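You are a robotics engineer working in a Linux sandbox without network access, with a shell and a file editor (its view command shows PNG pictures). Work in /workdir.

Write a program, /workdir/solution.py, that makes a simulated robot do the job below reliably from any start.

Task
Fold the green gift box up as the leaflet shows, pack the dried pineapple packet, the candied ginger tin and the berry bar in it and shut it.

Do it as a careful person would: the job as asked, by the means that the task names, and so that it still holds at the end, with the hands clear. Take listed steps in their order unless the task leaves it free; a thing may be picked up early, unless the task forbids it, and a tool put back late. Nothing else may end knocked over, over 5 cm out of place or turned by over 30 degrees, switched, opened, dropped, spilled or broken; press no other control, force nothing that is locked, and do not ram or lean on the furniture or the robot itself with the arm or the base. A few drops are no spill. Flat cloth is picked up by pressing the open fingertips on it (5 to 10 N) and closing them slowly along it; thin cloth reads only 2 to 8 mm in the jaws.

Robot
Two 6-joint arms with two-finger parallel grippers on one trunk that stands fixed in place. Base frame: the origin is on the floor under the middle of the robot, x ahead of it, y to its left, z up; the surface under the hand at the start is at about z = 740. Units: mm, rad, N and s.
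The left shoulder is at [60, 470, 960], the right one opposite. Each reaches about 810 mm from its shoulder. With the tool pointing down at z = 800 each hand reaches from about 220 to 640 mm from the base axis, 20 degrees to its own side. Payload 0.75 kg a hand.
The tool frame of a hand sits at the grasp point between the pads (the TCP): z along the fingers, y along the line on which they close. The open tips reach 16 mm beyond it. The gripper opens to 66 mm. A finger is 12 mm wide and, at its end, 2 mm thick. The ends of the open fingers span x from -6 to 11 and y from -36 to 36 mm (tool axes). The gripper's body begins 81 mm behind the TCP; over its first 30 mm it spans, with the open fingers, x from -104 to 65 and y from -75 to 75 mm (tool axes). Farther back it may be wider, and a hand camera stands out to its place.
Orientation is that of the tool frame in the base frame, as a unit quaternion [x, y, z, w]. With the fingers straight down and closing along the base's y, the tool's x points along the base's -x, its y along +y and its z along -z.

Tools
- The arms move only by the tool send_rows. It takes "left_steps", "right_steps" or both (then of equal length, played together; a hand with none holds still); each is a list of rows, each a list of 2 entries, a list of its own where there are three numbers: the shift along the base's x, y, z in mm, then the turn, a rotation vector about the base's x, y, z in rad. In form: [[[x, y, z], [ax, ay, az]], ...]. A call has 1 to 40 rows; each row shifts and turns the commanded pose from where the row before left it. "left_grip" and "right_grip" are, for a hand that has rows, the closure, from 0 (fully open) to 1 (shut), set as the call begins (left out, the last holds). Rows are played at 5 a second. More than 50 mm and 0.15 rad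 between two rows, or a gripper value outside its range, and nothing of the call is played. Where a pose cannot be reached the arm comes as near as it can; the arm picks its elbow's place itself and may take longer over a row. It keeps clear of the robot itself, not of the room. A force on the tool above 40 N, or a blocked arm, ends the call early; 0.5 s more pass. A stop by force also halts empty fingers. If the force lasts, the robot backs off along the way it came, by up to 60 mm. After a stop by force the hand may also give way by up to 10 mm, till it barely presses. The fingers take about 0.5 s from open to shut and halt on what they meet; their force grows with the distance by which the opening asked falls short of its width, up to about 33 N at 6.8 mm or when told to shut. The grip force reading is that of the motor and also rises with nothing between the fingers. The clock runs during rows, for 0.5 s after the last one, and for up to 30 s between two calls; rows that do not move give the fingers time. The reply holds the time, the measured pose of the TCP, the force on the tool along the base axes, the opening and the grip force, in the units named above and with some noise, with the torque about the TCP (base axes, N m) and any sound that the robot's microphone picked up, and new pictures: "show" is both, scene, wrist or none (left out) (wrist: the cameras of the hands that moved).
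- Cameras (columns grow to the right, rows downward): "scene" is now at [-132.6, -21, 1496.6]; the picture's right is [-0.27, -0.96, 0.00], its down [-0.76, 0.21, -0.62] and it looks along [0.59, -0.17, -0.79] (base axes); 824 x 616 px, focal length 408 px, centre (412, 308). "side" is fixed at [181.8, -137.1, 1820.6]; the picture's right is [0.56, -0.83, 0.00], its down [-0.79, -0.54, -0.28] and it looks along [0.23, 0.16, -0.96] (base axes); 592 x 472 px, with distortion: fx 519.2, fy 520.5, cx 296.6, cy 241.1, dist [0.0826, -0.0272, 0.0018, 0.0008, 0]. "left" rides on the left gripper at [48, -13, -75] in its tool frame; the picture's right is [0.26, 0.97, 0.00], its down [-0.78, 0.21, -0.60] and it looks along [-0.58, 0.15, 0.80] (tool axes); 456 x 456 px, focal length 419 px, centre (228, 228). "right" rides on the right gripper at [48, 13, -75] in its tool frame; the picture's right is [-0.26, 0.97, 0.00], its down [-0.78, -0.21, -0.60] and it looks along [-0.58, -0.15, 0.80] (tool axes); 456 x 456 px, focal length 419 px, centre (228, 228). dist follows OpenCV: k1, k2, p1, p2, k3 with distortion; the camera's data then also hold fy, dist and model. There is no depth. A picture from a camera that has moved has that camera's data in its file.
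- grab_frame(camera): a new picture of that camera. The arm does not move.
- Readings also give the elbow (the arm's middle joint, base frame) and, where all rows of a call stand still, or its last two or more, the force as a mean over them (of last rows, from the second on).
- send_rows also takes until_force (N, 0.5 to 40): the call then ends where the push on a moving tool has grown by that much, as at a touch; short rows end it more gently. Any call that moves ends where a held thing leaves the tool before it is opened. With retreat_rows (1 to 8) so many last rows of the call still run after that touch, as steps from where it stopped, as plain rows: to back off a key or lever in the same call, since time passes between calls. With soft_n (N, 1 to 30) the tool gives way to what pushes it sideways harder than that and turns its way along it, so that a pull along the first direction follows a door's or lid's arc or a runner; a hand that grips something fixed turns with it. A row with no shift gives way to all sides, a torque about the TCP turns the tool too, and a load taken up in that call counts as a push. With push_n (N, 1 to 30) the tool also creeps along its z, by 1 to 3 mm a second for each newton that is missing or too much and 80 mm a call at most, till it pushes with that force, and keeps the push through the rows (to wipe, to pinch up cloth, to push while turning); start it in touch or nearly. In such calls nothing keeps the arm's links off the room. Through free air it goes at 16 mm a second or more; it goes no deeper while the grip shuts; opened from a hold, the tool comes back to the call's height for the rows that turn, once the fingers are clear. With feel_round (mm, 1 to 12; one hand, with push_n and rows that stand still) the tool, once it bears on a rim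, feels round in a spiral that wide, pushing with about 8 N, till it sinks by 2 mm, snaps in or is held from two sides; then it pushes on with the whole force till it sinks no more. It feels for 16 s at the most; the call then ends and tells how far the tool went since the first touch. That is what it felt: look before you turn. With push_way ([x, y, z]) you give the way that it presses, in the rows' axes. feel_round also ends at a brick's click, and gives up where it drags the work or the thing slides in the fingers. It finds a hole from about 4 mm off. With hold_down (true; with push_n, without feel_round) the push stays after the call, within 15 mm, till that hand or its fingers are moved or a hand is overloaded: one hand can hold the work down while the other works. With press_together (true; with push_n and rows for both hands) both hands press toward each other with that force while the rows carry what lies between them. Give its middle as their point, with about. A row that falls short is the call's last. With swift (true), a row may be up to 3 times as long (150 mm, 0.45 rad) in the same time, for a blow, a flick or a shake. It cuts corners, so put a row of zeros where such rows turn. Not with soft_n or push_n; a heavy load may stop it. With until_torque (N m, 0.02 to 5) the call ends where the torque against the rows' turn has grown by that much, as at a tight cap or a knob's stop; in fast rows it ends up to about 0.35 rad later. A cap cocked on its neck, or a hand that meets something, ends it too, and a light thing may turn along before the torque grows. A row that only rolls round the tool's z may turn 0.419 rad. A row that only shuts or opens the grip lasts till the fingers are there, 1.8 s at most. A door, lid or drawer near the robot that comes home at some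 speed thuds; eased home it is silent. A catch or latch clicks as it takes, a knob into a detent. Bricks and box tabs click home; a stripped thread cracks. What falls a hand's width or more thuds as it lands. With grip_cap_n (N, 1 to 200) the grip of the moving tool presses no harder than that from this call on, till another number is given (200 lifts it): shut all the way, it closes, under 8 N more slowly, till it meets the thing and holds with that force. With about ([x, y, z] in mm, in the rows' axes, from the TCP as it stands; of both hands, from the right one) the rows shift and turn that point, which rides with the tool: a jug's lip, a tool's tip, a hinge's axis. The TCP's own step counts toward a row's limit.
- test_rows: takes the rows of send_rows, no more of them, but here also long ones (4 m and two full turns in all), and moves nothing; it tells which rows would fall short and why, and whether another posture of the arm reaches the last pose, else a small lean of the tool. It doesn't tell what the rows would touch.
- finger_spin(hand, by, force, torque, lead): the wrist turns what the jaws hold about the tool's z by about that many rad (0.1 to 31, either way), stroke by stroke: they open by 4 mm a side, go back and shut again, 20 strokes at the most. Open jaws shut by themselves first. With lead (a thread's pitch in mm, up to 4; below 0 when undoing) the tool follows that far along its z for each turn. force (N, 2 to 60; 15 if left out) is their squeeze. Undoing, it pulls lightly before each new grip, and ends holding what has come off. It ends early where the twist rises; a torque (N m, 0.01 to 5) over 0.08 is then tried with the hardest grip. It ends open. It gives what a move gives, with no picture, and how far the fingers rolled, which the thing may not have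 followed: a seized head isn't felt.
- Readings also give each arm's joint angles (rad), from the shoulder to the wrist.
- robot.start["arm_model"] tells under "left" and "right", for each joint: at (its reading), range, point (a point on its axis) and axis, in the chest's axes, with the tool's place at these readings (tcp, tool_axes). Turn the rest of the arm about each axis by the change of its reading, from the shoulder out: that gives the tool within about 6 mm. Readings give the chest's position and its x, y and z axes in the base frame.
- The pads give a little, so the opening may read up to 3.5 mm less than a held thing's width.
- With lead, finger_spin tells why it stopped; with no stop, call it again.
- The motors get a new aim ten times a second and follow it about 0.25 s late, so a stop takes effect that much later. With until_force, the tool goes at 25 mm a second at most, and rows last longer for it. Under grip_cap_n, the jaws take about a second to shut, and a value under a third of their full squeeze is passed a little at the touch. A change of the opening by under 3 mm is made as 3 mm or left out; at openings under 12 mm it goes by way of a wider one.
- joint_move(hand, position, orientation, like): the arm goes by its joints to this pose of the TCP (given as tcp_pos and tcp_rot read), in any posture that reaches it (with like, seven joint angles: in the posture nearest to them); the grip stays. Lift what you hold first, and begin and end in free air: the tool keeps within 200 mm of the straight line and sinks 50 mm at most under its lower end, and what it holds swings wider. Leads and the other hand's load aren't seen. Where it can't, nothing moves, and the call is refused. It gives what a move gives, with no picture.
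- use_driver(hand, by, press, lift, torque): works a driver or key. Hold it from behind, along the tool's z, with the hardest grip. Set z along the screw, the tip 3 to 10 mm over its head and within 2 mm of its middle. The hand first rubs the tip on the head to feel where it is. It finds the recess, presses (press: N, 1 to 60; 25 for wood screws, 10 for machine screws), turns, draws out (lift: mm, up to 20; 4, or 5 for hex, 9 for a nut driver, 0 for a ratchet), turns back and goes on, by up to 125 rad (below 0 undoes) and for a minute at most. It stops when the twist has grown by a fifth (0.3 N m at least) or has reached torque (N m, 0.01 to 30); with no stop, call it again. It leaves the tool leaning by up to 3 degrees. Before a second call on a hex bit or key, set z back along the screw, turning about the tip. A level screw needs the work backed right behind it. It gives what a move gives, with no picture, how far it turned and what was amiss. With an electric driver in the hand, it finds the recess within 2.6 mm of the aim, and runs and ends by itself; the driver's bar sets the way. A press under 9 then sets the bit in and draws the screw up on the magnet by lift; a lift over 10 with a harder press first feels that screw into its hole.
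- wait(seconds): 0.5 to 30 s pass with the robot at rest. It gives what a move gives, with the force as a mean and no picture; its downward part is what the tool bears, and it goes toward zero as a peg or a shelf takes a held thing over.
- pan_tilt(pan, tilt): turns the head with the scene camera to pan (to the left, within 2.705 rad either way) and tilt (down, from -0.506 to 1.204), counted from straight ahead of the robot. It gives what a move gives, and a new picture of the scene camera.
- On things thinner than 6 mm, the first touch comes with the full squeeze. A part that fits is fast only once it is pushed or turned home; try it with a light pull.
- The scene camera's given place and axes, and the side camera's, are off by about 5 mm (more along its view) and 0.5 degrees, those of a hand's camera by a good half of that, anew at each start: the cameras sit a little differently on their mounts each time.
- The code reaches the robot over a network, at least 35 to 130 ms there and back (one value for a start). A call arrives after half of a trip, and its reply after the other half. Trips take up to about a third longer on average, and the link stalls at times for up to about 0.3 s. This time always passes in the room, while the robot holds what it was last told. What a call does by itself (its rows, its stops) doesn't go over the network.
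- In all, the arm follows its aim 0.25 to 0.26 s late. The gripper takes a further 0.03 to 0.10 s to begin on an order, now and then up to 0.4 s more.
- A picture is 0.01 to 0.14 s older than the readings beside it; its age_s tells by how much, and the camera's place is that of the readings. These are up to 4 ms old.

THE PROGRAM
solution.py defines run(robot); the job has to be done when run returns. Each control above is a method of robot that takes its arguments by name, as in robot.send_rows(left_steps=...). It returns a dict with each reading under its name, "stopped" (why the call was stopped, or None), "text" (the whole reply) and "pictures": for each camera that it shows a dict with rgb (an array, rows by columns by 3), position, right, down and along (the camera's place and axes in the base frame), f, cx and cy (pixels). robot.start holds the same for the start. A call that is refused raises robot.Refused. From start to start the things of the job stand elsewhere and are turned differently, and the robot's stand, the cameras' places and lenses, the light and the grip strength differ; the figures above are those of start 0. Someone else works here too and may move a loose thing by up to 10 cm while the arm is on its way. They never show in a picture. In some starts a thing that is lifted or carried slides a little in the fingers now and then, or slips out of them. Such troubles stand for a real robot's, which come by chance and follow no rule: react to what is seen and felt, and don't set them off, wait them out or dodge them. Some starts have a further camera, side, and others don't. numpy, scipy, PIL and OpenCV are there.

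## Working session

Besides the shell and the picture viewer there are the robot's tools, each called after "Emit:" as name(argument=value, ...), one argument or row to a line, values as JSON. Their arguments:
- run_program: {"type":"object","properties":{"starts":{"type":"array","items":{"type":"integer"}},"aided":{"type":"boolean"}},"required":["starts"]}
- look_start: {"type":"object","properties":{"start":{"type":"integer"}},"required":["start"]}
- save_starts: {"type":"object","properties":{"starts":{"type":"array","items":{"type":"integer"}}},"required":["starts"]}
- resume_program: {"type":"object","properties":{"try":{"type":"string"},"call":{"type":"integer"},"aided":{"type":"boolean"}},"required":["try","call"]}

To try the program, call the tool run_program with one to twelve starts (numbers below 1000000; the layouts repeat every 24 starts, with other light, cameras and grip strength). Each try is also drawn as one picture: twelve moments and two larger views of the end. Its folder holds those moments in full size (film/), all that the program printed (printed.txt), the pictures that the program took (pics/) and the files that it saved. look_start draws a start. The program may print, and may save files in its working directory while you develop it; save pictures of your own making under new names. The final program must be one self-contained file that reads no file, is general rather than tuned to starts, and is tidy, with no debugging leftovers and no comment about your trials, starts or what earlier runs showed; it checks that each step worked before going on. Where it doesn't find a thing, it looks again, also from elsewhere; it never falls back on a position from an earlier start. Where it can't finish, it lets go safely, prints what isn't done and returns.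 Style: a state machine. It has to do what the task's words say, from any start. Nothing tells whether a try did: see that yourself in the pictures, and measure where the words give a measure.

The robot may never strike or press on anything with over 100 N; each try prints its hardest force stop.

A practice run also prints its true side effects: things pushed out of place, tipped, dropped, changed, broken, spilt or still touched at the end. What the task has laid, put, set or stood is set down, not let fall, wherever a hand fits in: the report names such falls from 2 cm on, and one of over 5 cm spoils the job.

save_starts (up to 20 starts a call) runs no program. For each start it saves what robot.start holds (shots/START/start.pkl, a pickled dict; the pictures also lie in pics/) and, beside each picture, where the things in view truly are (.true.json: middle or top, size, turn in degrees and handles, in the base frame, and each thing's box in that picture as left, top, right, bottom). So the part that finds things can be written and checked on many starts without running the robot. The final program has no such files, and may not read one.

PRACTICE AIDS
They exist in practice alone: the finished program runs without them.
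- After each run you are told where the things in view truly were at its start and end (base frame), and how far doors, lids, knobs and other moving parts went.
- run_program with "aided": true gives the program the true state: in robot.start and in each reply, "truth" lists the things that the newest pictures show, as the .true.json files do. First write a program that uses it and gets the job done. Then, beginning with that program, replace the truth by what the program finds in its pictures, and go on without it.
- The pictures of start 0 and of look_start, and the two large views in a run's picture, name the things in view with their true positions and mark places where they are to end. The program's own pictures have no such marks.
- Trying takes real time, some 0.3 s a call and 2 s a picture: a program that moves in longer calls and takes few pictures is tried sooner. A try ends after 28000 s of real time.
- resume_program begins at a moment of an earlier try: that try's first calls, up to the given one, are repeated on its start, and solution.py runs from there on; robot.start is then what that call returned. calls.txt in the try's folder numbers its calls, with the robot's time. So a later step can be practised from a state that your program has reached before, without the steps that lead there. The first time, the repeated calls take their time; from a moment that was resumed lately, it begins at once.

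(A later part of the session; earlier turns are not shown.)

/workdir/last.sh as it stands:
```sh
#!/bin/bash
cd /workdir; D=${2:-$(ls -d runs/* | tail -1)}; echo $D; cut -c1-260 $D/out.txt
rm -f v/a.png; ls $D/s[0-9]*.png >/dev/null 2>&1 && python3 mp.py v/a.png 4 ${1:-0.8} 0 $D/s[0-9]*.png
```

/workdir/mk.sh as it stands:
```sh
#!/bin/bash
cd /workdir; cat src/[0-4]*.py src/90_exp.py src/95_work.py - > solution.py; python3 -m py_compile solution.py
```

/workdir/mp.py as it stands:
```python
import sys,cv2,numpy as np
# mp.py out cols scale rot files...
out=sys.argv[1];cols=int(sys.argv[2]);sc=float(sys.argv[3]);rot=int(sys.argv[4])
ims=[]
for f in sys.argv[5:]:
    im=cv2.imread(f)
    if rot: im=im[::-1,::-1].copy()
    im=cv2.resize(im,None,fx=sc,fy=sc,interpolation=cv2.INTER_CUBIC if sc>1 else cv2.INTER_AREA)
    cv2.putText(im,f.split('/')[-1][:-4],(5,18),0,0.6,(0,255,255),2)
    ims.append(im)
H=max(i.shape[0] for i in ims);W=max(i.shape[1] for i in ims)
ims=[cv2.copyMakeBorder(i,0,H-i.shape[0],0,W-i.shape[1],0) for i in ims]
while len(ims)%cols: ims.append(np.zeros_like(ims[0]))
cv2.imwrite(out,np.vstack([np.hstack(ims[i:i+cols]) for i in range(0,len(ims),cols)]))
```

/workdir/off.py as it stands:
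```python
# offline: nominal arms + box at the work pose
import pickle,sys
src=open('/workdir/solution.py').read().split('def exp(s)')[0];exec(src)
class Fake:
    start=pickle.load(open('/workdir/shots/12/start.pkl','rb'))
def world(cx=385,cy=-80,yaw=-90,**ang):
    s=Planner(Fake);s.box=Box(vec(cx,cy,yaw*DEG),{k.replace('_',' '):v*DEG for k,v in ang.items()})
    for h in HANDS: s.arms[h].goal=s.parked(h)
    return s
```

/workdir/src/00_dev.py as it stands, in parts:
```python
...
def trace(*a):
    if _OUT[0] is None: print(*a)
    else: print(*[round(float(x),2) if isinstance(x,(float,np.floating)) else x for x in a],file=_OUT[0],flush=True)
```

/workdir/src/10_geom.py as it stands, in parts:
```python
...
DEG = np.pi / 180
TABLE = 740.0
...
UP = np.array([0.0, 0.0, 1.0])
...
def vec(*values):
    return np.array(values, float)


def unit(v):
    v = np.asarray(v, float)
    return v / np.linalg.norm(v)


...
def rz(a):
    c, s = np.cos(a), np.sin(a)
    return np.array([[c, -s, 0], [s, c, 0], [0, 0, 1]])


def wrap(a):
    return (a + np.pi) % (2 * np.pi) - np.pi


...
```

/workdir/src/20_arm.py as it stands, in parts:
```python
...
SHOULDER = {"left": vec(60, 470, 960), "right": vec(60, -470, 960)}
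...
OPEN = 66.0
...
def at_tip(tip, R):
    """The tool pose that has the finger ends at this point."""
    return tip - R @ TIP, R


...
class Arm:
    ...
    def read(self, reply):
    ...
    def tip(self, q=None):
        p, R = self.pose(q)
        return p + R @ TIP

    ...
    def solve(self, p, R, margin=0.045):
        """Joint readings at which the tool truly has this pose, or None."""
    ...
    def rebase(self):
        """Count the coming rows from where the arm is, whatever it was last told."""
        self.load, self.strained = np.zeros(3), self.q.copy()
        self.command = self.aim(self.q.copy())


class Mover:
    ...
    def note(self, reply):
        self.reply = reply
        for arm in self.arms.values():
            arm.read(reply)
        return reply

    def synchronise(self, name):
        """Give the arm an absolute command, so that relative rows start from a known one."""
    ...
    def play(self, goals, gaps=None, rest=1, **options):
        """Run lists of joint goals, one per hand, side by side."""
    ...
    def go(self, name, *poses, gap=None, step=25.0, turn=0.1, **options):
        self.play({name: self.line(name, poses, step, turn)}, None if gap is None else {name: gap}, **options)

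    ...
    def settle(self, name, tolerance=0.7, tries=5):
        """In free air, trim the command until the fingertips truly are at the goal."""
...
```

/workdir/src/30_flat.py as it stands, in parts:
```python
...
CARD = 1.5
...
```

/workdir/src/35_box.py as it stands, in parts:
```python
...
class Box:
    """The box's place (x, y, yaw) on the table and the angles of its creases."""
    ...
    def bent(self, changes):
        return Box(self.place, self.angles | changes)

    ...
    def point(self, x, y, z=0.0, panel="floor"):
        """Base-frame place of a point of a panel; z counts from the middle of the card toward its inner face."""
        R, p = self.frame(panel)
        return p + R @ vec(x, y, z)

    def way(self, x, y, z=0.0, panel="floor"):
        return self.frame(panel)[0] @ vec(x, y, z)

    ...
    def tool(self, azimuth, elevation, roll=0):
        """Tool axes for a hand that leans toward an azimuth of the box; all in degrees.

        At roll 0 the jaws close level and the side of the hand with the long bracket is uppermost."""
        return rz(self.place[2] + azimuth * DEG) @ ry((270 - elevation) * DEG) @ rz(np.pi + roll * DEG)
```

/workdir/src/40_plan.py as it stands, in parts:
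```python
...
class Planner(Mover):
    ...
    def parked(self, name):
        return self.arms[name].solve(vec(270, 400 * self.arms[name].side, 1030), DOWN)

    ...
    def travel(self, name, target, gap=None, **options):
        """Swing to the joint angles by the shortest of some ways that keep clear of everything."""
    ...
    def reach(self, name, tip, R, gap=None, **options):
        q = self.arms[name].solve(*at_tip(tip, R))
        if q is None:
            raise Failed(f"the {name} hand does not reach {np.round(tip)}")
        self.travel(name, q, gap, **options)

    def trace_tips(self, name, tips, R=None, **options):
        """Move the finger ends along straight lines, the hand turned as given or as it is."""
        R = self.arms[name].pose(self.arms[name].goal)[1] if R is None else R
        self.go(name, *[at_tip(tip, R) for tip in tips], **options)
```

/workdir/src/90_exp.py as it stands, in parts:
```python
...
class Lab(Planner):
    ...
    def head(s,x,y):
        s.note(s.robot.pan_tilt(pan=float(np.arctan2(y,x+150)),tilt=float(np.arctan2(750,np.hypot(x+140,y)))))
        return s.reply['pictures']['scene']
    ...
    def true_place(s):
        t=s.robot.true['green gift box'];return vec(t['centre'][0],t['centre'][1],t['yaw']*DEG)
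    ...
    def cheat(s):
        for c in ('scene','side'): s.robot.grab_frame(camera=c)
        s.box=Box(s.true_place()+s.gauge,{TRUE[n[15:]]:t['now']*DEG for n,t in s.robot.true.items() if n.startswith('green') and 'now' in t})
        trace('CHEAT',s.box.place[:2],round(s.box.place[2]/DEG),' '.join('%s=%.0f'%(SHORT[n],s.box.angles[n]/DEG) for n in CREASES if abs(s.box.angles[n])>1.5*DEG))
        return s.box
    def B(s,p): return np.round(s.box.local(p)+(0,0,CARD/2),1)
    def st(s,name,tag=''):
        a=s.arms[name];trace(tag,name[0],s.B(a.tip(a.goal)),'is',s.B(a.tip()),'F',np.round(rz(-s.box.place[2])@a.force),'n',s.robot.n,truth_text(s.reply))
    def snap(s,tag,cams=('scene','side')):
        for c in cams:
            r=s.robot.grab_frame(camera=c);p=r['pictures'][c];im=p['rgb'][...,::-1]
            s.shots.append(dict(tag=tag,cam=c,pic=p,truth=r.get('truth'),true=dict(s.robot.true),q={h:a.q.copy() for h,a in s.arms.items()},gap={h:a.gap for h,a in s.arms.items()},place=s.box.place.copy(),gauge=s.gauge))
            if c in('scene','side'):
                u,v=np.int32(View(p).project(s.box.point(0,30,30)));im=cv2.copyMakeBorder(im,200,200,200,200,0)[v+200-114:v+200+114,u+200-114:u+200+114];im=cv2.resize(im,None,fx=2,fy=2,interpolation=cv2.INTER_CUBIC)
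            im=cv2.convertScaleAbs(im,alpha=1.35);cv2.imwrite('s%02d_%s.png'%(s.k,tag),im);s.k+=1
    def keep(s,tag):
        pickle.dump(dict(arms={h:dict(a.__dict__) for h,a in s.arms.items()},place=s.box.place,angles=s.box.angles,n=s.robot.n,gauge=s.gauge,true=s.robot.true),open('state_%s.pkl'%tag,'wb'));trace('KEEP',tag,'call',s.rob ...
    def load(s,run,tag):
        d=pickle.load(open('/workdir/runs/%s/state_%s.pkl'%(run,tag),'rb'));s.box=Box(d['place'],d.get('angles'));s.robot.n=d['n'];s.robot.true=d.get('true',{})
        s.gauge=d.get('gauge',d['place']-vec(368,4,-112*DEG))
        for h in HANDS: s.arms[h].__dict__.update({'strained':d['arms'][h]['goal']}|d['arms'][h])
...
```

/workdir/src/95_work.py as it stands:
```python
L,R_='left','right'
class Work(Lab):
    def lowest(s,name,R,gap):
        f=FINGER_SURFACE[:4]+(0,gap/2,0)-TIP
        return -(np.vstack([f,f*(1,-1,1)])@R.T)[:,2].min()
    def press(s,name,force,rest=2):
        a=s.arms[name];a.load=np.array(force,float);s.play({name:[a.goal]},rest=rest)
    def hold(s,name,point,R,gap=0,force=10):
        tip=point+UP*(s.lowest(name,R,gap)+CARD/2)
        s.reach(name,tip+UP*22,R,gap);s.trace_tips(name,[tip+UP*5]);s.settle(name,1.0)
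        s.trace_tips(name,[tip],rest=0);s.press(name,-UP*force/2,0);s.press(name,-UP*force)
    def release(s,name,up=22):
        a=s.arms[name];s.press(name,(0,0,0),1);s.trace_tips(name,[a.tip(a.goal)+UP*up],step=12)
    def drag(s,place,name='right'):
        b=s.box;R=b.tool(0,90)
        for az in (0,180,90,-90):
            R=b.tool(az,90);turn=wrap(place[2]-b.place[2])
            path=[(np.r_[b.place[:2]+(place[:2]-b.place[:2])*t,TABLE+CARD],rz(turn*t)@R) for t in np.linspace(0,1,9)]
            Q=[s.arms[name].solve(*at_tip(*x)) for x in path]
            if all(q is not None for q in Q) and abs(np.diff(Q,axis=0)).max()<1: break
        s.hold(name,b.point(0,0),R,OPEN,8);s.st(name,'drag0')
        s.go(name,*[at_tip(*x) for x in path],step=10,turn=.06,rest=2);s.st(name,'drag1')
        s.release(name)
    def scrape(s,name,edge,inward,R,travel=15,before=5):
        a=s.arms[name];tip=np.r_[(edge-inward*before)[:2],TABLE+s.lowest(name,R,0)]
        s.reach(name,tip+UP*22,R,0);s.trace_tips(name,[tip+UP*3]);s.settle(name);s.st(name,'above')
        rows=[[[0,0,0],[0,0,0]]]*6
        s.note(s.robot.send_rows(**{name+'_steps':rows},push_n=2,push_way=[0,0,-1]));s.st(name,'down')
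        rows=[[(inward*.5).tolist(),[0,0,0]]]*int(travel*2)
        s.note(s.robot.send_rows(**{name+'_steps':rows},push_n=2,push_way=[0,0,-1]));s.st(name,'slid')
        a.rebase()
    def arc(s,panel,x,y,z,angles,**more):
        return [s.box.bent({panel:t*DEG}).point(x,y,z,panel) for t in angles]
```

Emit:
resume_program(
  try="007_start12",
  call=25,
  aided=true,
)

```text
start 12: the program ran to its end; ended at 118 s after 19 calls; force stops 0; side effects: none; picture: runs/022_start12/film.png
truly, at the start (base frame, mm): green gift box middle [368.0, 4.0, 741.0], turned -112.0 degrees; dried pineapple packet middle [271.0, 241.0, 753.0], turned 171.0 degrees; green gift box inside top [371.0, 3.0, 742.0], turned -112.0 degrees; candied ginger tin middle [461.0, 250.0, 753.0], turned 5.0 degrees; berry bar middle [565.0, 259.0, 750.0], turned 122.0 degrees; lamp post middle [531.0, 348.0, 835.0], turned -90.0 degrees; lamp post middle [531.0, 402.0, 835.0], turned -90.0 degrees; green gift box right outer wall middle [326.0, -99.0, 741.0], turned to -0.0 degrees (shut 90.0, open 0.0); kale marker middle [415.0, 375.0, 775.0], turned -90.0 degrees; basil marker middle [465.0, 375.0, 775.0], turned -90.0 degrees; green gift box right wall top middle [316.0, -124.0, 741.0], turned to -0.0 degrees (shut 90.0, open 0.0); green gift box back wall middle [438.0, -24.0, 741.0], turned to -0.0 degrees (shut 90.0, open 0.0); green gift box right back ear middle [398.0, -121.0, 741.0], turned to 0.0 degrees (shut 90.0, open 0.0); green gift box front wall middle [297.0, 32.0, 741.0], turned to 0.0 degrees (shut 90.0, open 0.0); green gift box right front ear middle [259.0, -66.0, 741.0], turned to -0.0 degrees (shut 90.0, open 0.0); chard marker middle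 [365.0, 375.0, 775.0], turned -90.0 degrees
truly, at the end (base frame, mm): green gift box middle [373.0, -51.0, 741.0], turned -106.0 degrees; dried pineapple packet middle [271.0, 241.0, 753.0], turned 171.0 degrees; green gift box inside top [376.0, -52.0, 742.0], turned -106.0 degrees; candied ginger tin middle [461.0, 250.0, 753.0], turned 5.0 degrees; berry bar middle [565.0, 259.0, 750.0], turned 122.0 degrees; level float middle [275.0, 415.0, 781.0], turned -90.0 degrees; chard marker middle [365.0, 375.0, 775.0], turned -90.0 degrees; filler cap middle [280.0, 340.0, 749.0], turned -90.0 degrees; kale marker middle [415.0, 375.0, 775.0], turned -90.0 degrees; vent cap middle [420.0, -425.0, 750.0], turned -90.0 degrees; basil marker middle [465.0, 375.0, 775.0], turned -90.0 degrees; lamp post middle [531.0, 402.0, 835.0], turned -90.0 degrees; drying tray middle [322.0, -590.0, 756.0], turned -90.0 degrees; lamp post middle [531.0, 348.0, 835.0], turned -90.0 degrees; parts holder middle [450.0, 375.0, 758.0], turned -90.0 degrees; green gift box right inner wall middle [328.0, -210.0, 741.0], turned to -0.0 degrees (shut 90.0, open 0.0)
truly, parts that move: green gift box right outer wall turns from 90 (shut) to 0 (open) degrees: -0 at the start, -0 to -0 on the way, 0 at the end; green gift box right wall top turns from 90 (shut) to 0 (open) degrees: -0 at the start, -0 to -0 on the way, -0 at the end; green gift box back wall turns from 90 (shut) to 0 (open) degrees: -0 at the start, -0 to -0 on the way, 0 at the end; green gift box right back ear turns from 90 (shut) to 0 (open) degrees: 0 at the start, 0 to 0 on the way, 0 at the end; green gift box front wall turns from 90 (shut) to 0 (open) degrees: 0 at the start, 0 to 0.1 on the way, 0.1 at the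 end; green gift box right front ear turns from 90 (shut) to 0 (open) degrees: -0 at the start, -0 to -0 on the way, 0 at the end; green gift box left outer wall turns from 90 (shut) to 0 (open) degrees: -0 at the start, -0 to 0.1 on the way, 0.1 at the end; green gift box left back ear turns from 90 (shut) to 0 (open) degrees: 0 at the start, 0 to 0.1 on the way, 0.1 at the end
```

```bash
cd /workdir; ./last.sh
```

```text
runs/022_start12
CHEAT [373.77  14.21] -112 
drag0 r [-0.   0.   1.6] is [0.7 0.2 0.9] F [-2.  0. 16.] n 36 ~368,4,741/-112/0
drag1 r [82.9 46.2  1.5] is [81.2 39.2  0.9] F [-5.  0.  3.] n 37 ~373,-51,741/-106/0
CHEAT [378.77 -40.79] -106 
KEEP drag call 44
```

```bash
cd /workdir; python3 - <<'E'
p='src/95_work.py';s=open(p).read()
s=s.replace('''        s.go(name,*[at_tip(*x) for x in path],step=10,turn=.06,rest=2);s.st(name,'drag1')
        s.release(name)''','''        s.go(name,*[at_tip(*x) for x in path],step=8,turn=.05,rest=2,push_n=10,push_way=[0,0,-1]);s.st(name,'drag1')
        s.release(name,30);s.st(name,'up');s.synchronise(name)''')
open(p,'w').write(s)
E
./mk.sh <<'E'
def exp(s):
    s.load('007_start12','cal');s.head(400,-80);s.cheat()
    s.drag(vec(385,-80,-90*DEG));s.travel(R_,s.parked(R_));b=s.cheat()
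    s.keep('drag')
    s.hold(L,b.point(-30,150),b.tool(215,50,0),0,12);s.st(L,'hold')
    s.scrape(R_,b.point(73,215),b.way(-1,0),b.tool(-30,50,90))
    s.snap('scr')
E
python3 - <<'E'
exec(open('off.py').read())
for cy in (-40,-80,-160):
  s=world(385,cy);b=s.box
  for h,pt in (('left',(-30,150)),('right',(73,215)),('right',(60,243)),('left',(-60,243))):
    print(cy,h,pt)
    for el in (40,50,60,75):
        print('  ',el,[az for az in range(-180,180,15) if s.arms[h].solve(*at_tip(b.point(*pt),b.tool(az,el,0))) is not None or s.arms[h].solve(*at_tip(b.point(*pt),b.tool(az,el,90))) is not None])
E
```

```text
-40 left (-30, 150)
   40 [-180, -165, -150, -120, -105, -90]
   50 [-180, -165, -150, -135, -120, -105]
   60 [-165, -150, -135, -120, -105]
   75 []
-40 right (73, 215)
   40 [-105, -90, -75, -45, -30, -15]
   50 [-105, -90, -75, -60, -45, -30, -15, 0]
   60 [-105, -90, -75, -60, -45, -30, -15]
   75 [-75, -60, -45]
-40 right (60, 243)
   40 [-90, -75, -45, -30, -15]
   50 [-90, -75, -60, -45, -30, -15]
   60 [-90, -75, -60, -45, -30]
   75 []
-40 left (-60, 243)
   40 [-135, -120]
   50 []
   60 []
   75 []
-80 left (-30, 150)
   40 [-165, -150, -120]
   50 [-165, -150, -135, -120]
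   60 []
   75 []
-80 right (73, 215)
   40 [-120, -105, -90, -75, -45, -30, -15, 0]
   50 [-120, -105, -90, -75, -45, -30, -15, 0]
   60 [-120, -105, -90, -75, -60, -45, -30, -15, 0]
   75 [-105, -90, -75, -60, -45, -30, -15]
-80 right (60, 243)
   40 [-105, -90, -75, -45, -30, -15]
   50 [-105, -90, -75, -60, -45, -30, -15]
   60 [-105, -90, -75, -60, -45, -30, -15]
   75 []
-80 left (-60, 243)
   40 []
   50 []
   60 []
   75 []
-160 left (-30, 150)
   40 []
   50 []
   60 []
   75 []
-160 right (73, 215)
   40 [-135, -120, -105, -90, -75, -60, -45, -30, -15, 0]
   50 [-135, -120, -105, -90, -45, -30, -15, 0]
   60 [-150, -135, -120, -105, -90, -75, -60, -45, -30, -15, 0, 15]
   75 [-150, -135, -120, -105, -90, -75, -60, -45, -30, -15, 0, 15]
-160 right (60, 243)
   40 [-120, -105, -90, -75, -60, -45, -30, -15]
   50 [-120, -105, -90, -45, -30, -15, 0]
   60 [-135, -120, -105, -90, -75, -60, -45, -30, -15, 0]
   75 [-120, -105, -90, -75, -60, -45, -30, -15]
-160 left (-60, 243)
   40 []
   50 []
   60 []
   75 []
```

```bash
cd /workdir; ./mk.sh <<'E'
def exp(s):
    s.load('007_start12','cal');s.head(400,-80);s.cheat()
    s.drag(vec(410,-20,180*DEG));s.travel(R_,s.parked(R_));b=s.cheat();s.snap('A')
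    s.keep('drag')
    s.hold(L,b.point(0,-10),b.tool(-90,60,0),OPEN,12);s.st(L,'hold')
    s.keep('hold')
    R=b.tool(90,50,90)
    s.scrape(R_,b.point(0,245),b.way(0,-1),R,12)
    a=s.arms[R_];p0=a.tip()
    for t0,t1 in ((0,3),(3,10),(10,20),(20,35),(35,50),(50,70),(70,90)):
        ts=np.linspace(t0,t1,5)[1:];pts=[p+(p0-b.point(0,245)) for p in s.arc('back',0,245,0,ts)]
        s.trace_tips(R_,pts,step=8);s.st(R_,'to %d'%t1)
    s.snap('scr')
E
python3 - <<'E'
exec(open('off.py').read())
s=world(410,-20,180);b=s.box
print(s.arms['left'].solve(*at_tip(b.point(0,-10),b.tool(-90,60,0))))
for roll in (0,90,-90): print([s.arms['right'].solve(*at_tip(b.bent({'back':t*DEG}).point(0,245,0,'back'),b.tool(90,50,roll))) for t in (0,45,90,155)])
E
```

```text
[-0.82  0.88  1.31 -0.61  0.64  1.19]
[array([ 0.19,  0.6 ,  2.06,  1.2 ,  0.74, -2.41]), array([ 0.34,  0.27,  1.98,  0.92,  0.87, -1.84]), array([ 0.64,  0.36,  1.61,  0.75,  0.86, -1.34]), array([ 0.9 ,  0.94,  0.96,  0.62,  0.76, -1.03])]
[array([ 0.19,  0.61,  2.05,  1.2 ,  0.75, -0.84]), array([ 0.34,  0.28,  1.97,  0.92,  0.87, -0.27]), array([0.64, 0.37, 1.61, 0.75, 0.86, 0.22]), array([0.89, 0.95, 0.96, 0.63, 0.76, 0.53])]
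[array([0.19, 0.6 , 2.08, 1.21, 0.74, 2.29]), array([0.34, 0.27, 1.99, 0.93, 0.86, 2.86]), array([ 0.64,  0.35,  1.63,  0.75,  0.85, -2.92]), array([ 0.9 ,  0.93,  0.99,  0.63,  0.74, -2.61])]
```

Emit:
resume_program(
  try="007_start12",
  call=25,
  aided=true,
)

```text
start 12: the program ran to its end; ended at 138 s after 33 calls; force stops 0; side effects: giftbox is still touched; picture: runs/023_start12/film.png
truly, at the start (base frame, mm): green gift box middle [368.0, 4.0, 741.0], turned -112.0 degrees; dried pineapple packet middle [271.0, 241.0, 753.0], turned 171.0 degrees; green gift box inside top [371.0, 3.0, 742.0], turned -112.0 degrees; candied ginger tin middle [461.0, 250.0, 753.0], turned 5.0 degrees; berry bar middle [565.0, 259.0, 750.0], turned 122.0 degrees; lamp post middle [531.0, 348.0, 835.0], turned -90.0 degrees; lamp post middle [531.0, 402.0, 835.0], turned -90.0 degrees; green gift box right outer wall middle [326.0, -99.0, 741.0], turned to -0.0 degrees (shut 90.0, open 0.0); kale marker middle [415.0, 375.0, 775.0], turned -90.0 degrees; basil marker middle [465.0, 375.0, 775.0], turned -90.0 degrees; green gift box right wall top middle [316.0, -124.0, 741.0], turned to -0.0 degrees (shut 90.0, open 0.0); green gift box back wall middle [438.0, -24.0, 741.0], turned to -0.0 degrees (shut 90.0, open 0.0); green gift box right back ear middle [398.0, -121.0, 741.0], turned to 0.0 degrees (shut 90.0, open 0.0); green gift box front wall middle [297.0, 32.0, 741.0], turned to 0.0 degrees (shut 90.0, open 0.0); green gift box right front ear middle [259.0, -66.0, 741.0], turned to -0.0 degrees (shut 90.0, open 0.0); chard marker middle [365.0, 375.0, 775.0], turned -90.0 degrees
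truly, at the end (base frame, mm): green gift box middle [369.0, -16.0, 741.0], turned -113.0 degrees; dried pineapple packet middle [271.0, 241.0, 753.0], turned 171.0 degrees; candied ginger tin middle [461.0, 250.0, 753.0], turned 5.0 degrees; berry bar middle [565.0, 259.0, 750.0], turned 122.0 degrees; green gift box front wall middle [299.0, 14.0, 741.0], turned to 0.1 degrees (shut 90.0, open 0.0); green gift box back wall middle [439.0, -45.0, 741.0], turned to -0.0 degrees (shut 90.0, open 0.0); green gift box right outer wall middle [326.0, -118.0, 741.0], turned to 0.2 degrees (shut 90.0, open 0.0); green gift box left outer wall middle [412.0, 87.0, 741.0], turned to 0.0 degrees (shut 90.0, open 0.0); green gift box right front ear middle [260.0, -84.0, 741.0], turned to 0.0 degrees (shut 90.0, open 0.0); green gift box left front ear middle [341.0, 110.0, 741.0], turned to 0.0 degrees (shut 90.0, open 0.0); green gift box right back ear middle [397.0, -142.0, 741.0], turned to 0.0 degrees (shut 90.0, open 0.0); green gift box left back ear middle [478.0, 53.0, 741.0], turned to 0.0 degrees (shut 90.0, open 0.0); green gift box right wall top middle [316.0, -143.0, 741.0], turned to -0.0 degrees (shut 90.0, open 0.0); green gift box left wall top middle [422.0, 112.0, 741.0], turned to -0.0 degrees (shut 90.0, open 0.0); green gift box right inner wall middle [305.0, -168.0, 741.0], turned to -0.0 degrees (shut 90.0, open 0.0); green gift box lid middle [508.0, -74.0, 741.0], turned to 0.0 degrees (shut 90.0, open 0.0)
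truly, parts that move: green gift box right outer wall turns from 90 (shut) to 0 (open) degrees: -0 at the start, -0 to 0.2 on the way, 0.2 at the end; green gift box right wall top turns from 90 (shut) to 0 (open) degrees: -0 at the start, -0 to -0 on the way, -0 at the end; green gift box back wall turns from 90 (shut) to 0 (open) degrees: -0 at the start, -0 to -0 on the way, -0 at the end; green gift box right back ear turns from 90 (shut) to 0 (open) degrees: 0 at the start, 0 to 0 on the way, 0 at the end; green gift box front wall turns from 90 (shut) to 0 (open) degrees: 0 at the start, 0 to 0.1 on the way, 0.1 at the end; green gift box right front ear turns from 90 (shut) to 0 (open) degrees: -0 at the start, -0 to -0 on the way, 0 at the end; green gift box left outer wall turns from 90 (shut) to 0 (open) degrees: -0 at the start, -0 to -0 on the way, 0 at the end; green gift box left back ear turns from 90 (shut) to 0 (open) degrees: 0 at the start, 0 to 0 on the way, 0 at the end
```

```bash
cd /workdir; ./last.sh
```

```text
runs/023_start12
CHEAT [373.77  14.21] -112 
drag0 r [-0.   0.   1.6] is [-0.8 -1.8  0.7] F [-0. -0. 11.] n 38 ~368,4,741/-112/0
drag1 r [17.9 46.5  1.5] is [ 6.7 34.2  2. ] F [-5. -1. 10.] n 39 ~370,-16,741/-113/0
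up r [17.9 46.5 31.5] is [15.1 46.7 19.7] F [-4.  1. -2.] n 41 ~370,-16,741/-113/0
CHEAT [375.77  -5.79] -113 
KEEP drag call 47
hold l [  0.  -10.    4.1] is [ 0.5 -9.9  4.5] F [ 3.  5. 14.] n 56 ~369,-16,741/-113/0
KEEP hold call 56
Traceback (most recent call last):
  File "solution.py", line 864, in run
    try: exp(s)
         ~~~^^^
  File "solution.py", line 910, in exp
    s.scrape(R_,b.point(0,245),b.way(0,-1),R,12)
    ~~~~~~~~^^^^^^^^^^^^^^^^^^^^^^^^^^^^^^^^^^^^
  File "solution.py", line 895, in scrape
    s.reach(name,tip+UP*22,R,0);s.trace_tips(name,[tip+UP*3]);s.settle(name);s.st(name,'above')
    ~~~~~~~^^^^^^^^^^^^^^^^^^^^
  File "solution.py", line 770, in reach
    raise Failed(f"the {name} hand does not reach {np.round(tip)}")
<run_path>.Failed: the right hand does not reach [ 605. -105.  763.]
```

View /workdir/v/a.png

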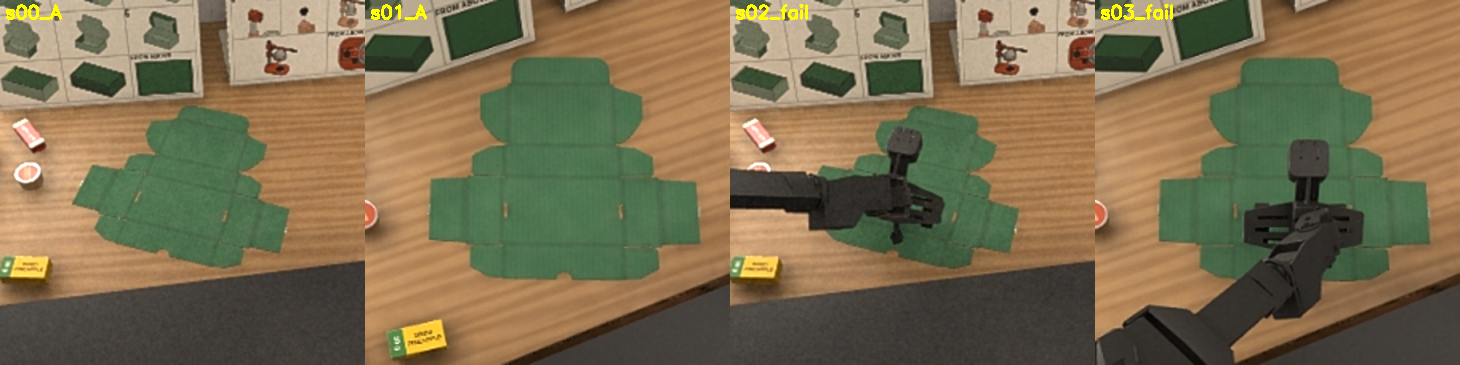

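```bash
cd /workdir; ./mk.sh <<'E'
def exp(s):
    s.load('007_start12','cal');s.head(400,-80);b=s.cheat();a=s.arms[R_]
    for tag,R,gap in (('closed vert',b.tool(0,90),0),('closed 50 r0',b.tool(-10,50,0),0),('closed 50 r90',b.tool(-10,50,90),0),('open vert',b.tool(0,90),OPEN),('gap8 75 r90',b.tool(-10,75,90),8)):
        b=s.box;s.hold(R_,b.point(20,20),R,gap,6);trace(tag);
        for n,d in ((3,(0,-30,0)),(3,(30,0,0)),(15,(0,30,0)),(15,(-30,0,0))):
            p0=a.tip();t0=s.true_place()
            s.note(s.robot.send_rows(right_steps=[[(vec(*d)/6).tolist(),[0,0,0]]]*6+[[[0,0,0],[0,0,0]]],push_n=n,push_way=[0,0,-1]))
            trace('   ',n,'tip',np.round(a.tip()-p0,1),'box',np.round((s.true_place()-t0)/(1,1,DEG)),'F',a.force)
        a.rebase();s.release(R_,30);s.synchronise(R_);s.cheat()
E
```

```text
(no output)
```

Emit:
resume_program(
  try="007_start12",
  call=25,
  aided=true,
)

```text
start 12: the program ran to its end; ended at 115 s after 21 calls; force stops 0; side effects: none; picture: runs/024_start12/film.png
truly, at the start (base frame, mm): green gift box middle [368.0, 4.0, 741.0], turned -112.0 degrees; dried pineapple packet middle [271.0, 241.0, 753.0], turned 171.0 degrees; green gift box inside top [371.0, 3.0, 742.0], turned -112.0 degrees; candied ginger tin middle [461.0, 250.0, 753.0], turned 5.0 degrees; berry bar middle [565.0, 259.0, 750.0], turned 122.0 degrees; lamp post middle [531.0, 348.0, 835.0], turned -90.0 degrees; lamp post middle [531.0, 402.0, 835.0], turned -90.0 degrees; green gift box right outer wall middle [326.0, -99.0, 741.0], turned to -0.0 degrees (shut 90.0, open 0.0); kale marker middle [415.0, 375.0, 775.0], turned -90.0 degrees; basil marker middle [465.0, 375.0, 775.0], turned -90.0 degrees; green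 gift box right wall top middle [316.0, -124.0, 741.0], turned to -0.0 degrees (shut 90.0, open 0.0); green gift box back wall middle [438.0, -24.0, 741.0], turned to -0.0 degrees (shut 90.0, open 0.0); green gift box right back ear middle [398.0, -121.0, 741.0], turned to 0.0 degrees (shut 90.0, open 0.0); green gift box front wall middle [297.0, 32.0, 741.0], turned to 0.0 degrees (shut 90.0, open 0.0); green gift box right front ear middle [259.0, -66.0, 741.0], turned to -0.0 degrees (shut 90.0, open 0.0); chard marker middle [365.0, 375.0, 775.0], turned -90.0 degrees
truly, at the end (base frame, mm): green gift box middle [369.0, 3.0, 741.0], turned -112.0 degrees; dried pineapple packet middle [271.0, 241.0, 753.0], turned 171.0 degrees; green gift box inside top [373.0, 1.0, 742.0], turned -112.0 degrees; candied ginger tin middle [461.0, 250.0, 753.0], turned 5.0 degrees; berry bar middle [565.0, 259.0, 750.0], turned 122.0 degrees; green gift box back wall middle [439.0, -26.0, 741.0], turned to 0.0 degrees (shut 90.0, open 0.0); green gift box right outer wall middle [327.0, -100.0, 741.0], turned to 0.1 degrees (shut 90.0, open 0.0); green gift box front wall middle [299.0, 31.0, 741.0], turned to 0.1 degrees (shut 90.0, open 0.0); green gift box right back ear middle [398.0, -123.0, 741.0], turned to 0.1 degrees (shut 90.0, open 0.0); green gift box right wall top middle [317.0, -126.0, 741.0], turned to -0.0 degrees (shut 90.0, open 0.0); green gift box right front ear middle [260.0, -67.0, 741.0], turned to 0.2 degrees (shut 90.0, open 0.0); green gift box left outer wall middle [411.0, 105.0, 741.0], turned to 0.0 degrees (shut 90.0, open 0.0); green gift box lid middle [509.0, -54.0, 741.0], turned to 0.0 degrees (shut 90.0, open 0.0); green gift box left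 back ear middle [477.0, 72.0, 741.0], turned to 0.0 degrees (shut 90.0, open 0.0); green gift box right inner wall middle [307.0, -150.0, 741.0], turned to -0.0 degrees (shut 90.0, open 0.0); green gift box left front ear middle [340.0, 128.0, 741.0], turned to 0.0 degrees (shut 90.0, open 0.0)
truly, parts that move: green gift box right outer wall turns from 90 (shut) to 0 (open) degrees: -0 at the start, -0 to 0.3 on the way, 0.1 at the end; green gift box right wall top turns from 90 (shut) to 0 (open) degrees: -0 at the start, -0 to -0 on the way, -0 at the end; green gift box back wall turns from 90 (shut) to 0 (open) degrees: -0 at the start, -0 to 0.1 on the way, 0 at the end; green gift box right back ear turns from 90 (shut) to 0 (open) degrees: 0 at the start, 0 to 0.1 on the way, 0.1 at the end; green gift box front wall turns from 90 (shut) to 0 (open) degrees: 0 at the start, 0 to 0.1 on the way, 0.1 at the end; green gift box right front ear turns from 90 (shut) to 0 (open) degrees: -0 at the start, -0 to 0.2 on the way, 0.2 at the end; green gift box left outer wall turns from 90 (shut) to 0 (open) degrees: -0 at the start, -0 to -0 on the way, 0 at the end; green gift box lid turns from 90 (shut) to 0 (open) degrees: -0 at the start, -0.1 to -0 on the way, 0 at the end
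```

```bash
cd /workdir; ./last.sh
```

```text
runs/024_start12
CHEAT [373.77  14.21] -112 
closed vert
    3 tip [ -9.5 -26.3   0.2] box [ -9. -23.   1.] F [1.8 4.8 4.7]
    3 tip [29.  -4.7  0.1] box [14. -1.  0.] F [-4.5 -4.8  3.9]
    15 tip [15.4 21.9 -0.4] box [14. 22.  0.] F [-4.1 -9.4 15.7]
    15 tip [-12.   -1.6   0.2] box [-10.  -1.  -1.] F [ 8.3  1.7 13.5]
CHEAT [374.77  13.21] -112 
Traceback (most recent call last):
  File "solution.py", line 864, in run
    try: exp(s)
         ~~~^^^
  File "solution.py", line 906, in exp
    b=s.box;s.hold(R_,b.point(20,20),R,gap,6);trace(tag);
            ~~~~~~^^^^^^^^^^^^^^^^^^^^^^^^^^^
  File "solution.py", line 879, in hold
    s.reach(name,tip+UP*22,R,gap);s.trace_tips(name,[tip+UP*5]);s.settle(name,1.0)
    ~~~~~~~^^^^^^^^^^^^^^^^^^^^^^
  File "solution.py", line 770, in reach
    raise Failed(f"the {name} hand does not reach {np.round(tip)}")
<run_path>.Failed: the right hand does not reach [386. -13. 767.]
```

```bash
cd /workdir; python3 - <<'E'
p='src/95_work.py';s=open(p).read()
a=s.index('    def drag(');b=s.index('    def scrape(')
s=s[:a]+'''    def leaning(s,name,tip,el,roll=0):
        d=SHOULDER[name]-tip
        return Box((0,0,0)).tool(np.arctan2(d[1],d[0])/DEG,el,roll)
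    def drag(s,place,points,force=15,step=4):
        b=s.box;turn=wrap(place[2]-b.place[2]);n=1+int(max(np.linalg.norm(Box(place).point(*p)-b.point(*p)) for p in points.values())/step)
        boxes=[Box(np.r_[b.place[:2]+(place[:2]-b.place[:2])*t,b.place[2]+turn*t]) for t in np.linspace(0,1,n+1)]
        G={}
        for h,pt in points.items():
            for el in (88,75,60,50):
                R=s.leaning(h,b.point(*pt),el);up=UP*(s.lowest(h,R,0)+CARD/2)
                G[h]=[s.arms[h].solve(*at_tip(x.point(*pt)+up,R)) for x in boxes]
                if all(q is not None for q in G[h]): break
            trace('el',h,el)
            s.hold(h,b.point(*pt),R,0,8)
        for h,pt in points.items(): s.arms[h].load=s.arms[h].load+0.6*force*unit(boxes[-1].point(*pt)-b.point(*pt))
        s.play(G,rest=2,push_n=force,push_way=[0,0,-1])
        for h in points: s.st(h,'dragged')
        for h in points: s.release(h,35);s.synchronise(h)
'''+s[b:]
open(p,'w').write(s)
E
./mk.sh <<'E'
def exp(s):
    s.load('007_start12','cal');s.head(400,-80);s.cheat();s.watch=False
    s.drag(vec(410,-50,s.box.place[2]),{R_:(0,0)});s.cheat()
    s.drag(vec(410,-30,-146*DEG),{R_:(110,35),L:(-110,-35)});s.cheat()
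    s.drag(vec(410,-20,-180*DEG),{R_:(30,150),L:(-20,-80)},20,2);s.cheat()
    s.travel(R_,s.parked(R_));s.travel(L,s.parked(L));s.cheat();s.snap('A')
    s.keep('drag')
E
```

```text
(no output)
```

Emit:
resume_program(
  try="007_start12",
  call=25,
  aided=true,
)

```text
start 12: the program ran to its end; ended at 197 s after 70 calls; force stops 0; side effects: none; picture: runs/025_start12/film.png
truly, at the start (base frame, mm): green gift box middle [368.0, 4.0, 741.0], turned -112.0 degrees; dried pineapple packet middle [271.0, 241.0, 753.0], turned 171.0 degrees; green gift box inside top [371.0, 3.0, 742.0], turned -112.0 degrees; candied ginger tin middle [461.0, 250.0, 753.0], turned 5.0 degrees; berry bar middle [565.0, 259.0, 750.0], turned 122.0 degrees; lamp post middle [531.0, 348.0, 835.0], turned -90.0 degrees; lamp post middle [531.0, 402.0, 835.0], turned -90.0 degrees; green gift box right outer wall middle [326.0, -99.0, 741.0], turned to -0.0 degrees (shut 90.0, open 0.0); kale marker middle [415.0, 375.0, 775.0], turned -90.0 degrees; basil marker middle [465.0, 375.0, 775.0], turned -90.0 degrees; green gift box right wall top middle [316.0, -124.0, 741.0], turned to -0.0 degrees (shut 90.0, open 0.0); green gift box back wall middle [438.0, -24.0, 741.0], turned to -0.0 degrees (shut 90.0, open 0.0); green gift box right back ear middle [398.0, -121.0, 741.0], turned to 0.0 degrees (shut 90.0, open 0.0); green gift box front wall middle [297.0, 32.0, 741.0], turned to 0.0 degrees (shut 90.0, open 0.0); green gift box right front ear middle [259.0, -66.0, 741.0], turned to -0.0 degrees (shut 90.0, open 0.0); chard marker middle [365.0, 375.0, 775.0], turned -90.0 degrees
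truly, at the end (base frame, mm): green gift box middle [384.0, -34.0, 741.0], turned -171.0 degrees; dried pineapple packet middle [271.0, 241.0, 753.0], turned 171.0 degrees; green gift box inside top [385.0, -38.0, 742.0], turned -171.0 degrees; candied ginger tin middle [461.0, 250.0, 753.0], turned 5.0 degrees; berry bar middle [565.0, 259.0, 750.0], turned 122.0 degrees; level float middle [275.0, 415.0, 781.0], turned -90.0 degrees; chard marker middle [365.0, 375.0, 775.0], turned -90.0 degrees; filler cap middle [280.0, 340.0, 749.0], turned -90.0 degrees; kale marker middle [415.0, 375.0, 775.0], turned -90.0 degrees; vent cap middle [420.0, -425.0, 750.0], turned -90.0 degrees; basil marker middle [465.0, 375.0, 775.0], turned -90.0 degrees; lamp post middle [531.0, 402.0, 835.0], turned -90.0 degrees; lamp post middle [531.0, 348.0, 835.0], turned -90.0 degrees; drying tray middle [322.0, -590.0, 756.0], turned -90.0 degrees; parts holder middle [450.0, 375.0, 758.0], turned -90.0 degrees; green gift box right lid wing middle [312.0, -199.0, 741.0], turned to 0.6 degrees (shut 90.0, open 0.0)
truly, parts that move: green gift box right outer wall turns from 90 (shut) to 0 (open) degrees: -0 at the start, -0.1 to 0.2 on the way, -0 at the end; green gift box right wall top turns from 90 (shut) to 0 (open) degrees: -0 at the start, -0 to 1.3 on the way, 0.5 at the end; green gift box back wall turns from 90 (shut) to 0 (open) degrees: -0 at the start, -0.3 to -0 on the way, -0 at the end; green gift box right back ear turns from 90 (shut) to 0 (open) degrees: 0 at the start, 0 to 0.6 on the way, 0.6 at the end; green gift box front wall turns from 90 (shut) to 0 (open) degrees: 0 at the start, 0 to 0.3 on the way, -0 at the end; green gift box right front ear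 turns from 90 (shut) to 0 (open) degrees: -0 at the start, -0 to 0.5 on the way, 0.5 at the end; green gift box left outer wall turns from 90 (shut) to 0 (open) degrees: -0 at the start, -0.1 to 0.2 on the way, 0 at the end; green gift box left front ear turns from 90 (shut) to 0 (open) degrees: -0 at the start, -0 to 0.5 on the way, 0.4 at the end
```

```bash
cd /workdir; ./last.sh
```

```text
runs/025_start12
CHEAT [373.77  14.21] -112 
el right 88
dragged r [45.6 57.9  1.8] is [45.5 77.8  1.2] F [-7. -6. 15.] n 39 ~414,-60,741/-104/0
CHEAT [414.77 -44.79] -105 
el right 88
el left 88
dragged r [ 93.3 -53.6   1.8] is [ 80.9 -58.9   0.9] F [ 3.  8. 19.] n 60 ~399,-27,741/-140/0
dragged l [-119.3   36.6    1.8] is [-133.9   52.5    1.4] F [ -2. -13.  16.] n 60 ~399,-27,741/-140/0
CHEAT [397.77 -26.79] -138 
el right 88
el left 88
dragged r [108.4  95.2   1.8] is [98.9 89.4  0.9] F [-12.   7.  21.] n 81 ~396,-21,741/-174/0
dragged l [-81.8 -43.4   1.8] is [-105.8  -32.4    1.8] F [ 9. -8. 19.] n 81 ~396,-21,741/-174/0
CHEAT [389.77 -23.79] -171 
CHEAT [389.77 -23.79] -171 
KEEP drag call 95
```

```bash
cd /workdir; sed -i 's/+0.6\*force\*unit/+0.3*force*unit/' src/95_work.py; ./mk.sh <<'E'
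def exp(s):
    s.load('025_start12','drag');s.head(400,-100);b=s.cheat()
    s.hold(L,b.point(0,-10),b.tool(-90,60,0),OPEN,12);s.st(L,'hold')
    s.keep('hold')
    R=b.tool(90,50,90)
    s.scrape(R_,b.point(0,245),b.way(0,-1),R,12)
    a=s.arms[R_];p0=a.tip()
    for t0,t1 in ((0,3),(3,10),(10,20),(20,35),(35,50),(50,70),(70,90)):
        ts=np.linspace(t0,t1,5)[1:];pts=[p+(p0-b.point(0,245)) for p in s.arc('back',0,245,0,ts)]
        s.trace_tips(R_,pts,step=8);s.st(R_,'to %d'%t1)
    s.snap('scr')
E
```

```text
(no output)
```

Emit:
resume_program(
  try="025_start12",
  call=95,
  aided=true,
)

```text
start 12: the program ran to its end; ended at 247 s after 27 calls; force stops 0; side effects: giftbox is still touched; picture: runs/026_start12/film.png
truly, at the start (base frame, mm): green gift box middle [368.0, 4.0, 741.0], turned -112.0 degrees; dried pineapple packet middle [271.0, 241.0, 753.0], turned 171.0 degrees; green gift box inside top [371.0, 3.0, 742.0], turned -112.0 degrees; candied ginger tin middle [461.0, 250.0, 753.0], turned 5.0 degrees; berry bar middle [565.0, 259.0, 750.0], turned 122.0 degrees; lamp post middle [531.0, 348.0, 835.0], turned -90.0 degrees; lamp post middle [531.0, 402.0, 835.0], turned -90.0 degrees; green gift box right outer wall middle [326.0, -99.0, 741.0], turned to -0.0 degrees (shut 90.0, open 0.0); kale marker middle [415.0, 375.0, 775.0], turned -90.0 degrees; basil marker middle [465.0, 375.0, 775.0], turned -90.0 degrees; green gift box right wall top middle [316.0, -124.0, 741.0], turned to -0.0 degrees (shut 90.0, open 0.0); green gift box back wall middle [438.0, -24.0, 741.0], turned to -0.0 degrees (shut 90.0, open 0.0); green gift box right back ear middle [398.0, -121.0, 741.0], turned to 0.0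 degrees (shut 90.0, open 0.0); green gift box front wall middle [297.0, 32.0, 741.0], turned to 0.0 degrees (shut 90.0, open 0.0); green gift box right front ear middle [259.0, -66.0, 741.0], turned to -0.0 degrees (shut 90.0, open 0.0); chard marker middle [365.0, 375.0, 775.0], turned -90.0 degrees
truly, at the end (base frame, mm): green gift box middle [384.0, -32.0, 741.0], turned -171.0 degrees; dried pineapple packet middle [271.0, 241.0, 753.0], turned 171.0 degrees; green gift box inside top [384.0, -36.0, 742.0], turned -171.0 degrees; candied ginger tin middle [461.0, 250.0, 753.0], turned 5.0 degrees; berry bar middle [565.0, 259.0, 750.0], turned 122.0 degrees; green gift box front wall middle [372.0, 42.0, 741.0], turned to 0.5 degrees (shut 90.0, open 0.0); green gift box back wall middle [395.0, -108.0, 741.0], turned to 0.0 degrees (shut 90.0, open 0.0); green gift box left outer wall middle [493.0, -16.0, 741.0], turned to 0.2 degrees (shut 90.0, open 0.0); green gift box right outer wall middle [274.0, -49.0, 741.0], turned to 0.1 degrees (shut 90.0, open 0.0); green gift box left front ear middle [477.0, 57.0, 741.0], turned to 0.6 degrees (shut 90.0, open 0.0); green gift box right front ear middle [268.0, 25.0, 741.0], turned to 0.4 degrees (shut 90.0, open 0.0); green gift box left back ear middle [499.0, -90.0, 741.0], turned to 0.8 degrees (shut 90.0, open 0.0); green gift box right back ear middle [290.0, -122.0, 741.0], turned to 0.6 degrees (shut 90.0, open 0.0); green gift box left wall top middle [520.0, -12.0, 741.0], turned to 0.6 degrees (shut 90.0, open 0.0); green gift box right wall top middle [247.0, -53.0, 741.0], turned to 0.4 degrees (shut 90.0, open 0.0); green gift box left inner wall middle [547.0, -8.0, 742.0], turned to -0.0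 degrees (shut 90.0, open 0.0)
truly, parts that move: green gift box right outer wall turns from 90 (shut) to 0 (open) degrees: -0 at the start, -0.1 to 0.2 on the way, 0.1 at the end; green gift box right wall top turns from 90 (shut) to 0 (open) degrees: -0 at the start, -0 to 1.3 on the way, 0.4 at the end; green gift box back wall turns from 90 (shut) to 0 (open) degrees: -0 at the start, -0.3 to -0 on the way, 0 at the end; green gift box right back ear turns from 90 (shut) to 0 (open) degrees: 0 at the start, 0 to 0.6 on the way, 0.6 at the end; green gift box front wall turns from 90 (shut) to 0 (open) degrees: 0 at the start, 0 to 0.5 on the way, 0.5 at the end; green gift box right front ear turns from 90 (shut) to 0 (open) degrees: -0 at the start, -0 to 0.5 on the way, 0.4 at the end; green gift box left outer wall turns from 90 (shut) to 0 (open) degrees: -0 at the start, -0.1 to 0.2 on the way, 0.2 at the end; green gift box left front ear turns from 90 (shut) to 0 (open) degrees: -0 at the start, -0 to 0.6 on the way, 0.6 at the end
```

```bash
cd /workdir; ./last.sh
```

```text
runs/026_start12
CHEAT [389.77 -23.79] -171 
hold l [  0.  -10.    4.1] is [-1.2 -9.5  4.4] F [-2.  5. 16.] n 104 ~384,-33,741/-171/0
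KEEP hold call 104
above r [  0.  250.    4.2] is [  1.  249.6   4.1] F [-1. -0.  1.] n 111 ~384,-33,741/-171/0
down r [  0.  250.    4.2] is [  1.5 249.7  -0.3] F [4. 1. 7.] n 112 ~384,-33,741/-171/0
slid r [  0.  250.    4.2] is [  1.3 249.5  -0.2] F [1. 6. 5.] n 113 ~384,-33,741/-171/0
to 3 r [  1.3 249.2  10. ] is [  0.6 238.   15. ] F [-2. -1. -3.] n 114 ~384,-33,741/-171/0
to 10 r [  1.3 246.5  33.6] is [  1.  236.3  38.5] F [-3.  1. -2.] n 115 ~384,-33,741/-171/0
to 20 r [  1.3 237.7  66.3] is [  1.6 226.7  71.3] F [ 0. -0. -2.] n 116 ~384,-32,741/-171/0
to 35 r [  1.3 214.3 111.3] is [  0.4 202.5 115.8] F [-1. -0. -2.] n 117 ~384,-32,741/-171/0
to 50 r [  1.3 180.  148.8] is [  1.  168.9 153.1] F [ 0.  0. -2.] n 118 ~384,-32,741/-171/0
to 70 r [  1.3 121.6 182.5] is [  1.9 110.4 187.4] F [3. 2. 0.] n 119 ~384,-32,741/-171/0
to 90 r [  1.3  55.1 194.2] is [  1.1  43.6 199.6] F [ 3.  1. -1.] n 120 ~384,-32,741/-171/0
```

```bash
cd /workdir; python3 - <<'E'
p='src/95_work.py';s=open(p).read()
a=s.index('    def scrape(');b=s.index('    def arc(')
s=s[:a]+'''    def scrape(s,name,edge,inward,R,travel=15,before=4,gap=30,parts=3):
        a=s.arms[name];side=R[:,1]*np.sign(R[:,1]@inward)*gap/2
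        tip=np.r_[(edge-inward*before+side)[:2],TABLE+s.lowest(name,R,gap)]
        s.reach(name,tip+UP*22,R,gap);s.trace_tips(name,[tip+UP*2]);s.settle(name);s.st(name,'above');trace('finger',s.B(a.tip()-side))
        rows=[[[0,0,0],[0,0,0]]]*6
        s.note(s.robot.send_rows(**{name+'_steps':rows},push_n=2,push_way=[0,0,-1]));s.st(name,'down');trace('finger',s.B(a.tip()-side))
        rows=[[(inward*.5).tolist(),[0,0,0]]]*int(travel*2/parts)
        for _ in range(parts):
            s.note(s.robot.send_rows(**{name+'_steps':rows},push_n=2,push_way=[0,0,-1]));trace('finger',s.B(a.tip()-side),np.round(rz(-s.box.place[2])@a.force))
        a.rebase()
'''+s[b:]
open(p,'w').write(s)
E
./mk.sh <<'E'
def exp(s):
    s.load('026_start12','hold');s.head(400,-150);b=s.cheat()
    s.press(L,(0,0,-17))
    R=b.tool(90,75,90)
    s.scrape(R_,b.point(0,245),b.way(0,-1),R,18,parts=4)
    a=s.arms[R_];p0=a.tip()
    for t0,t1 in ((0,1),(1,3),(3,10),(10,20),(20,35),(35,50),(50,70),(70,90)):
        ts=np.linspace(t0,t1,5)[1:];pts=[p+(p0-b.point(0,245)) for p in s.arc('back',0,245,0,ts)]
        s.trace_tips(R_,pts,step=8);s.st(R_,'to %d'%t1)
    s.snap('scr')
E
```

```text
(no output)
```

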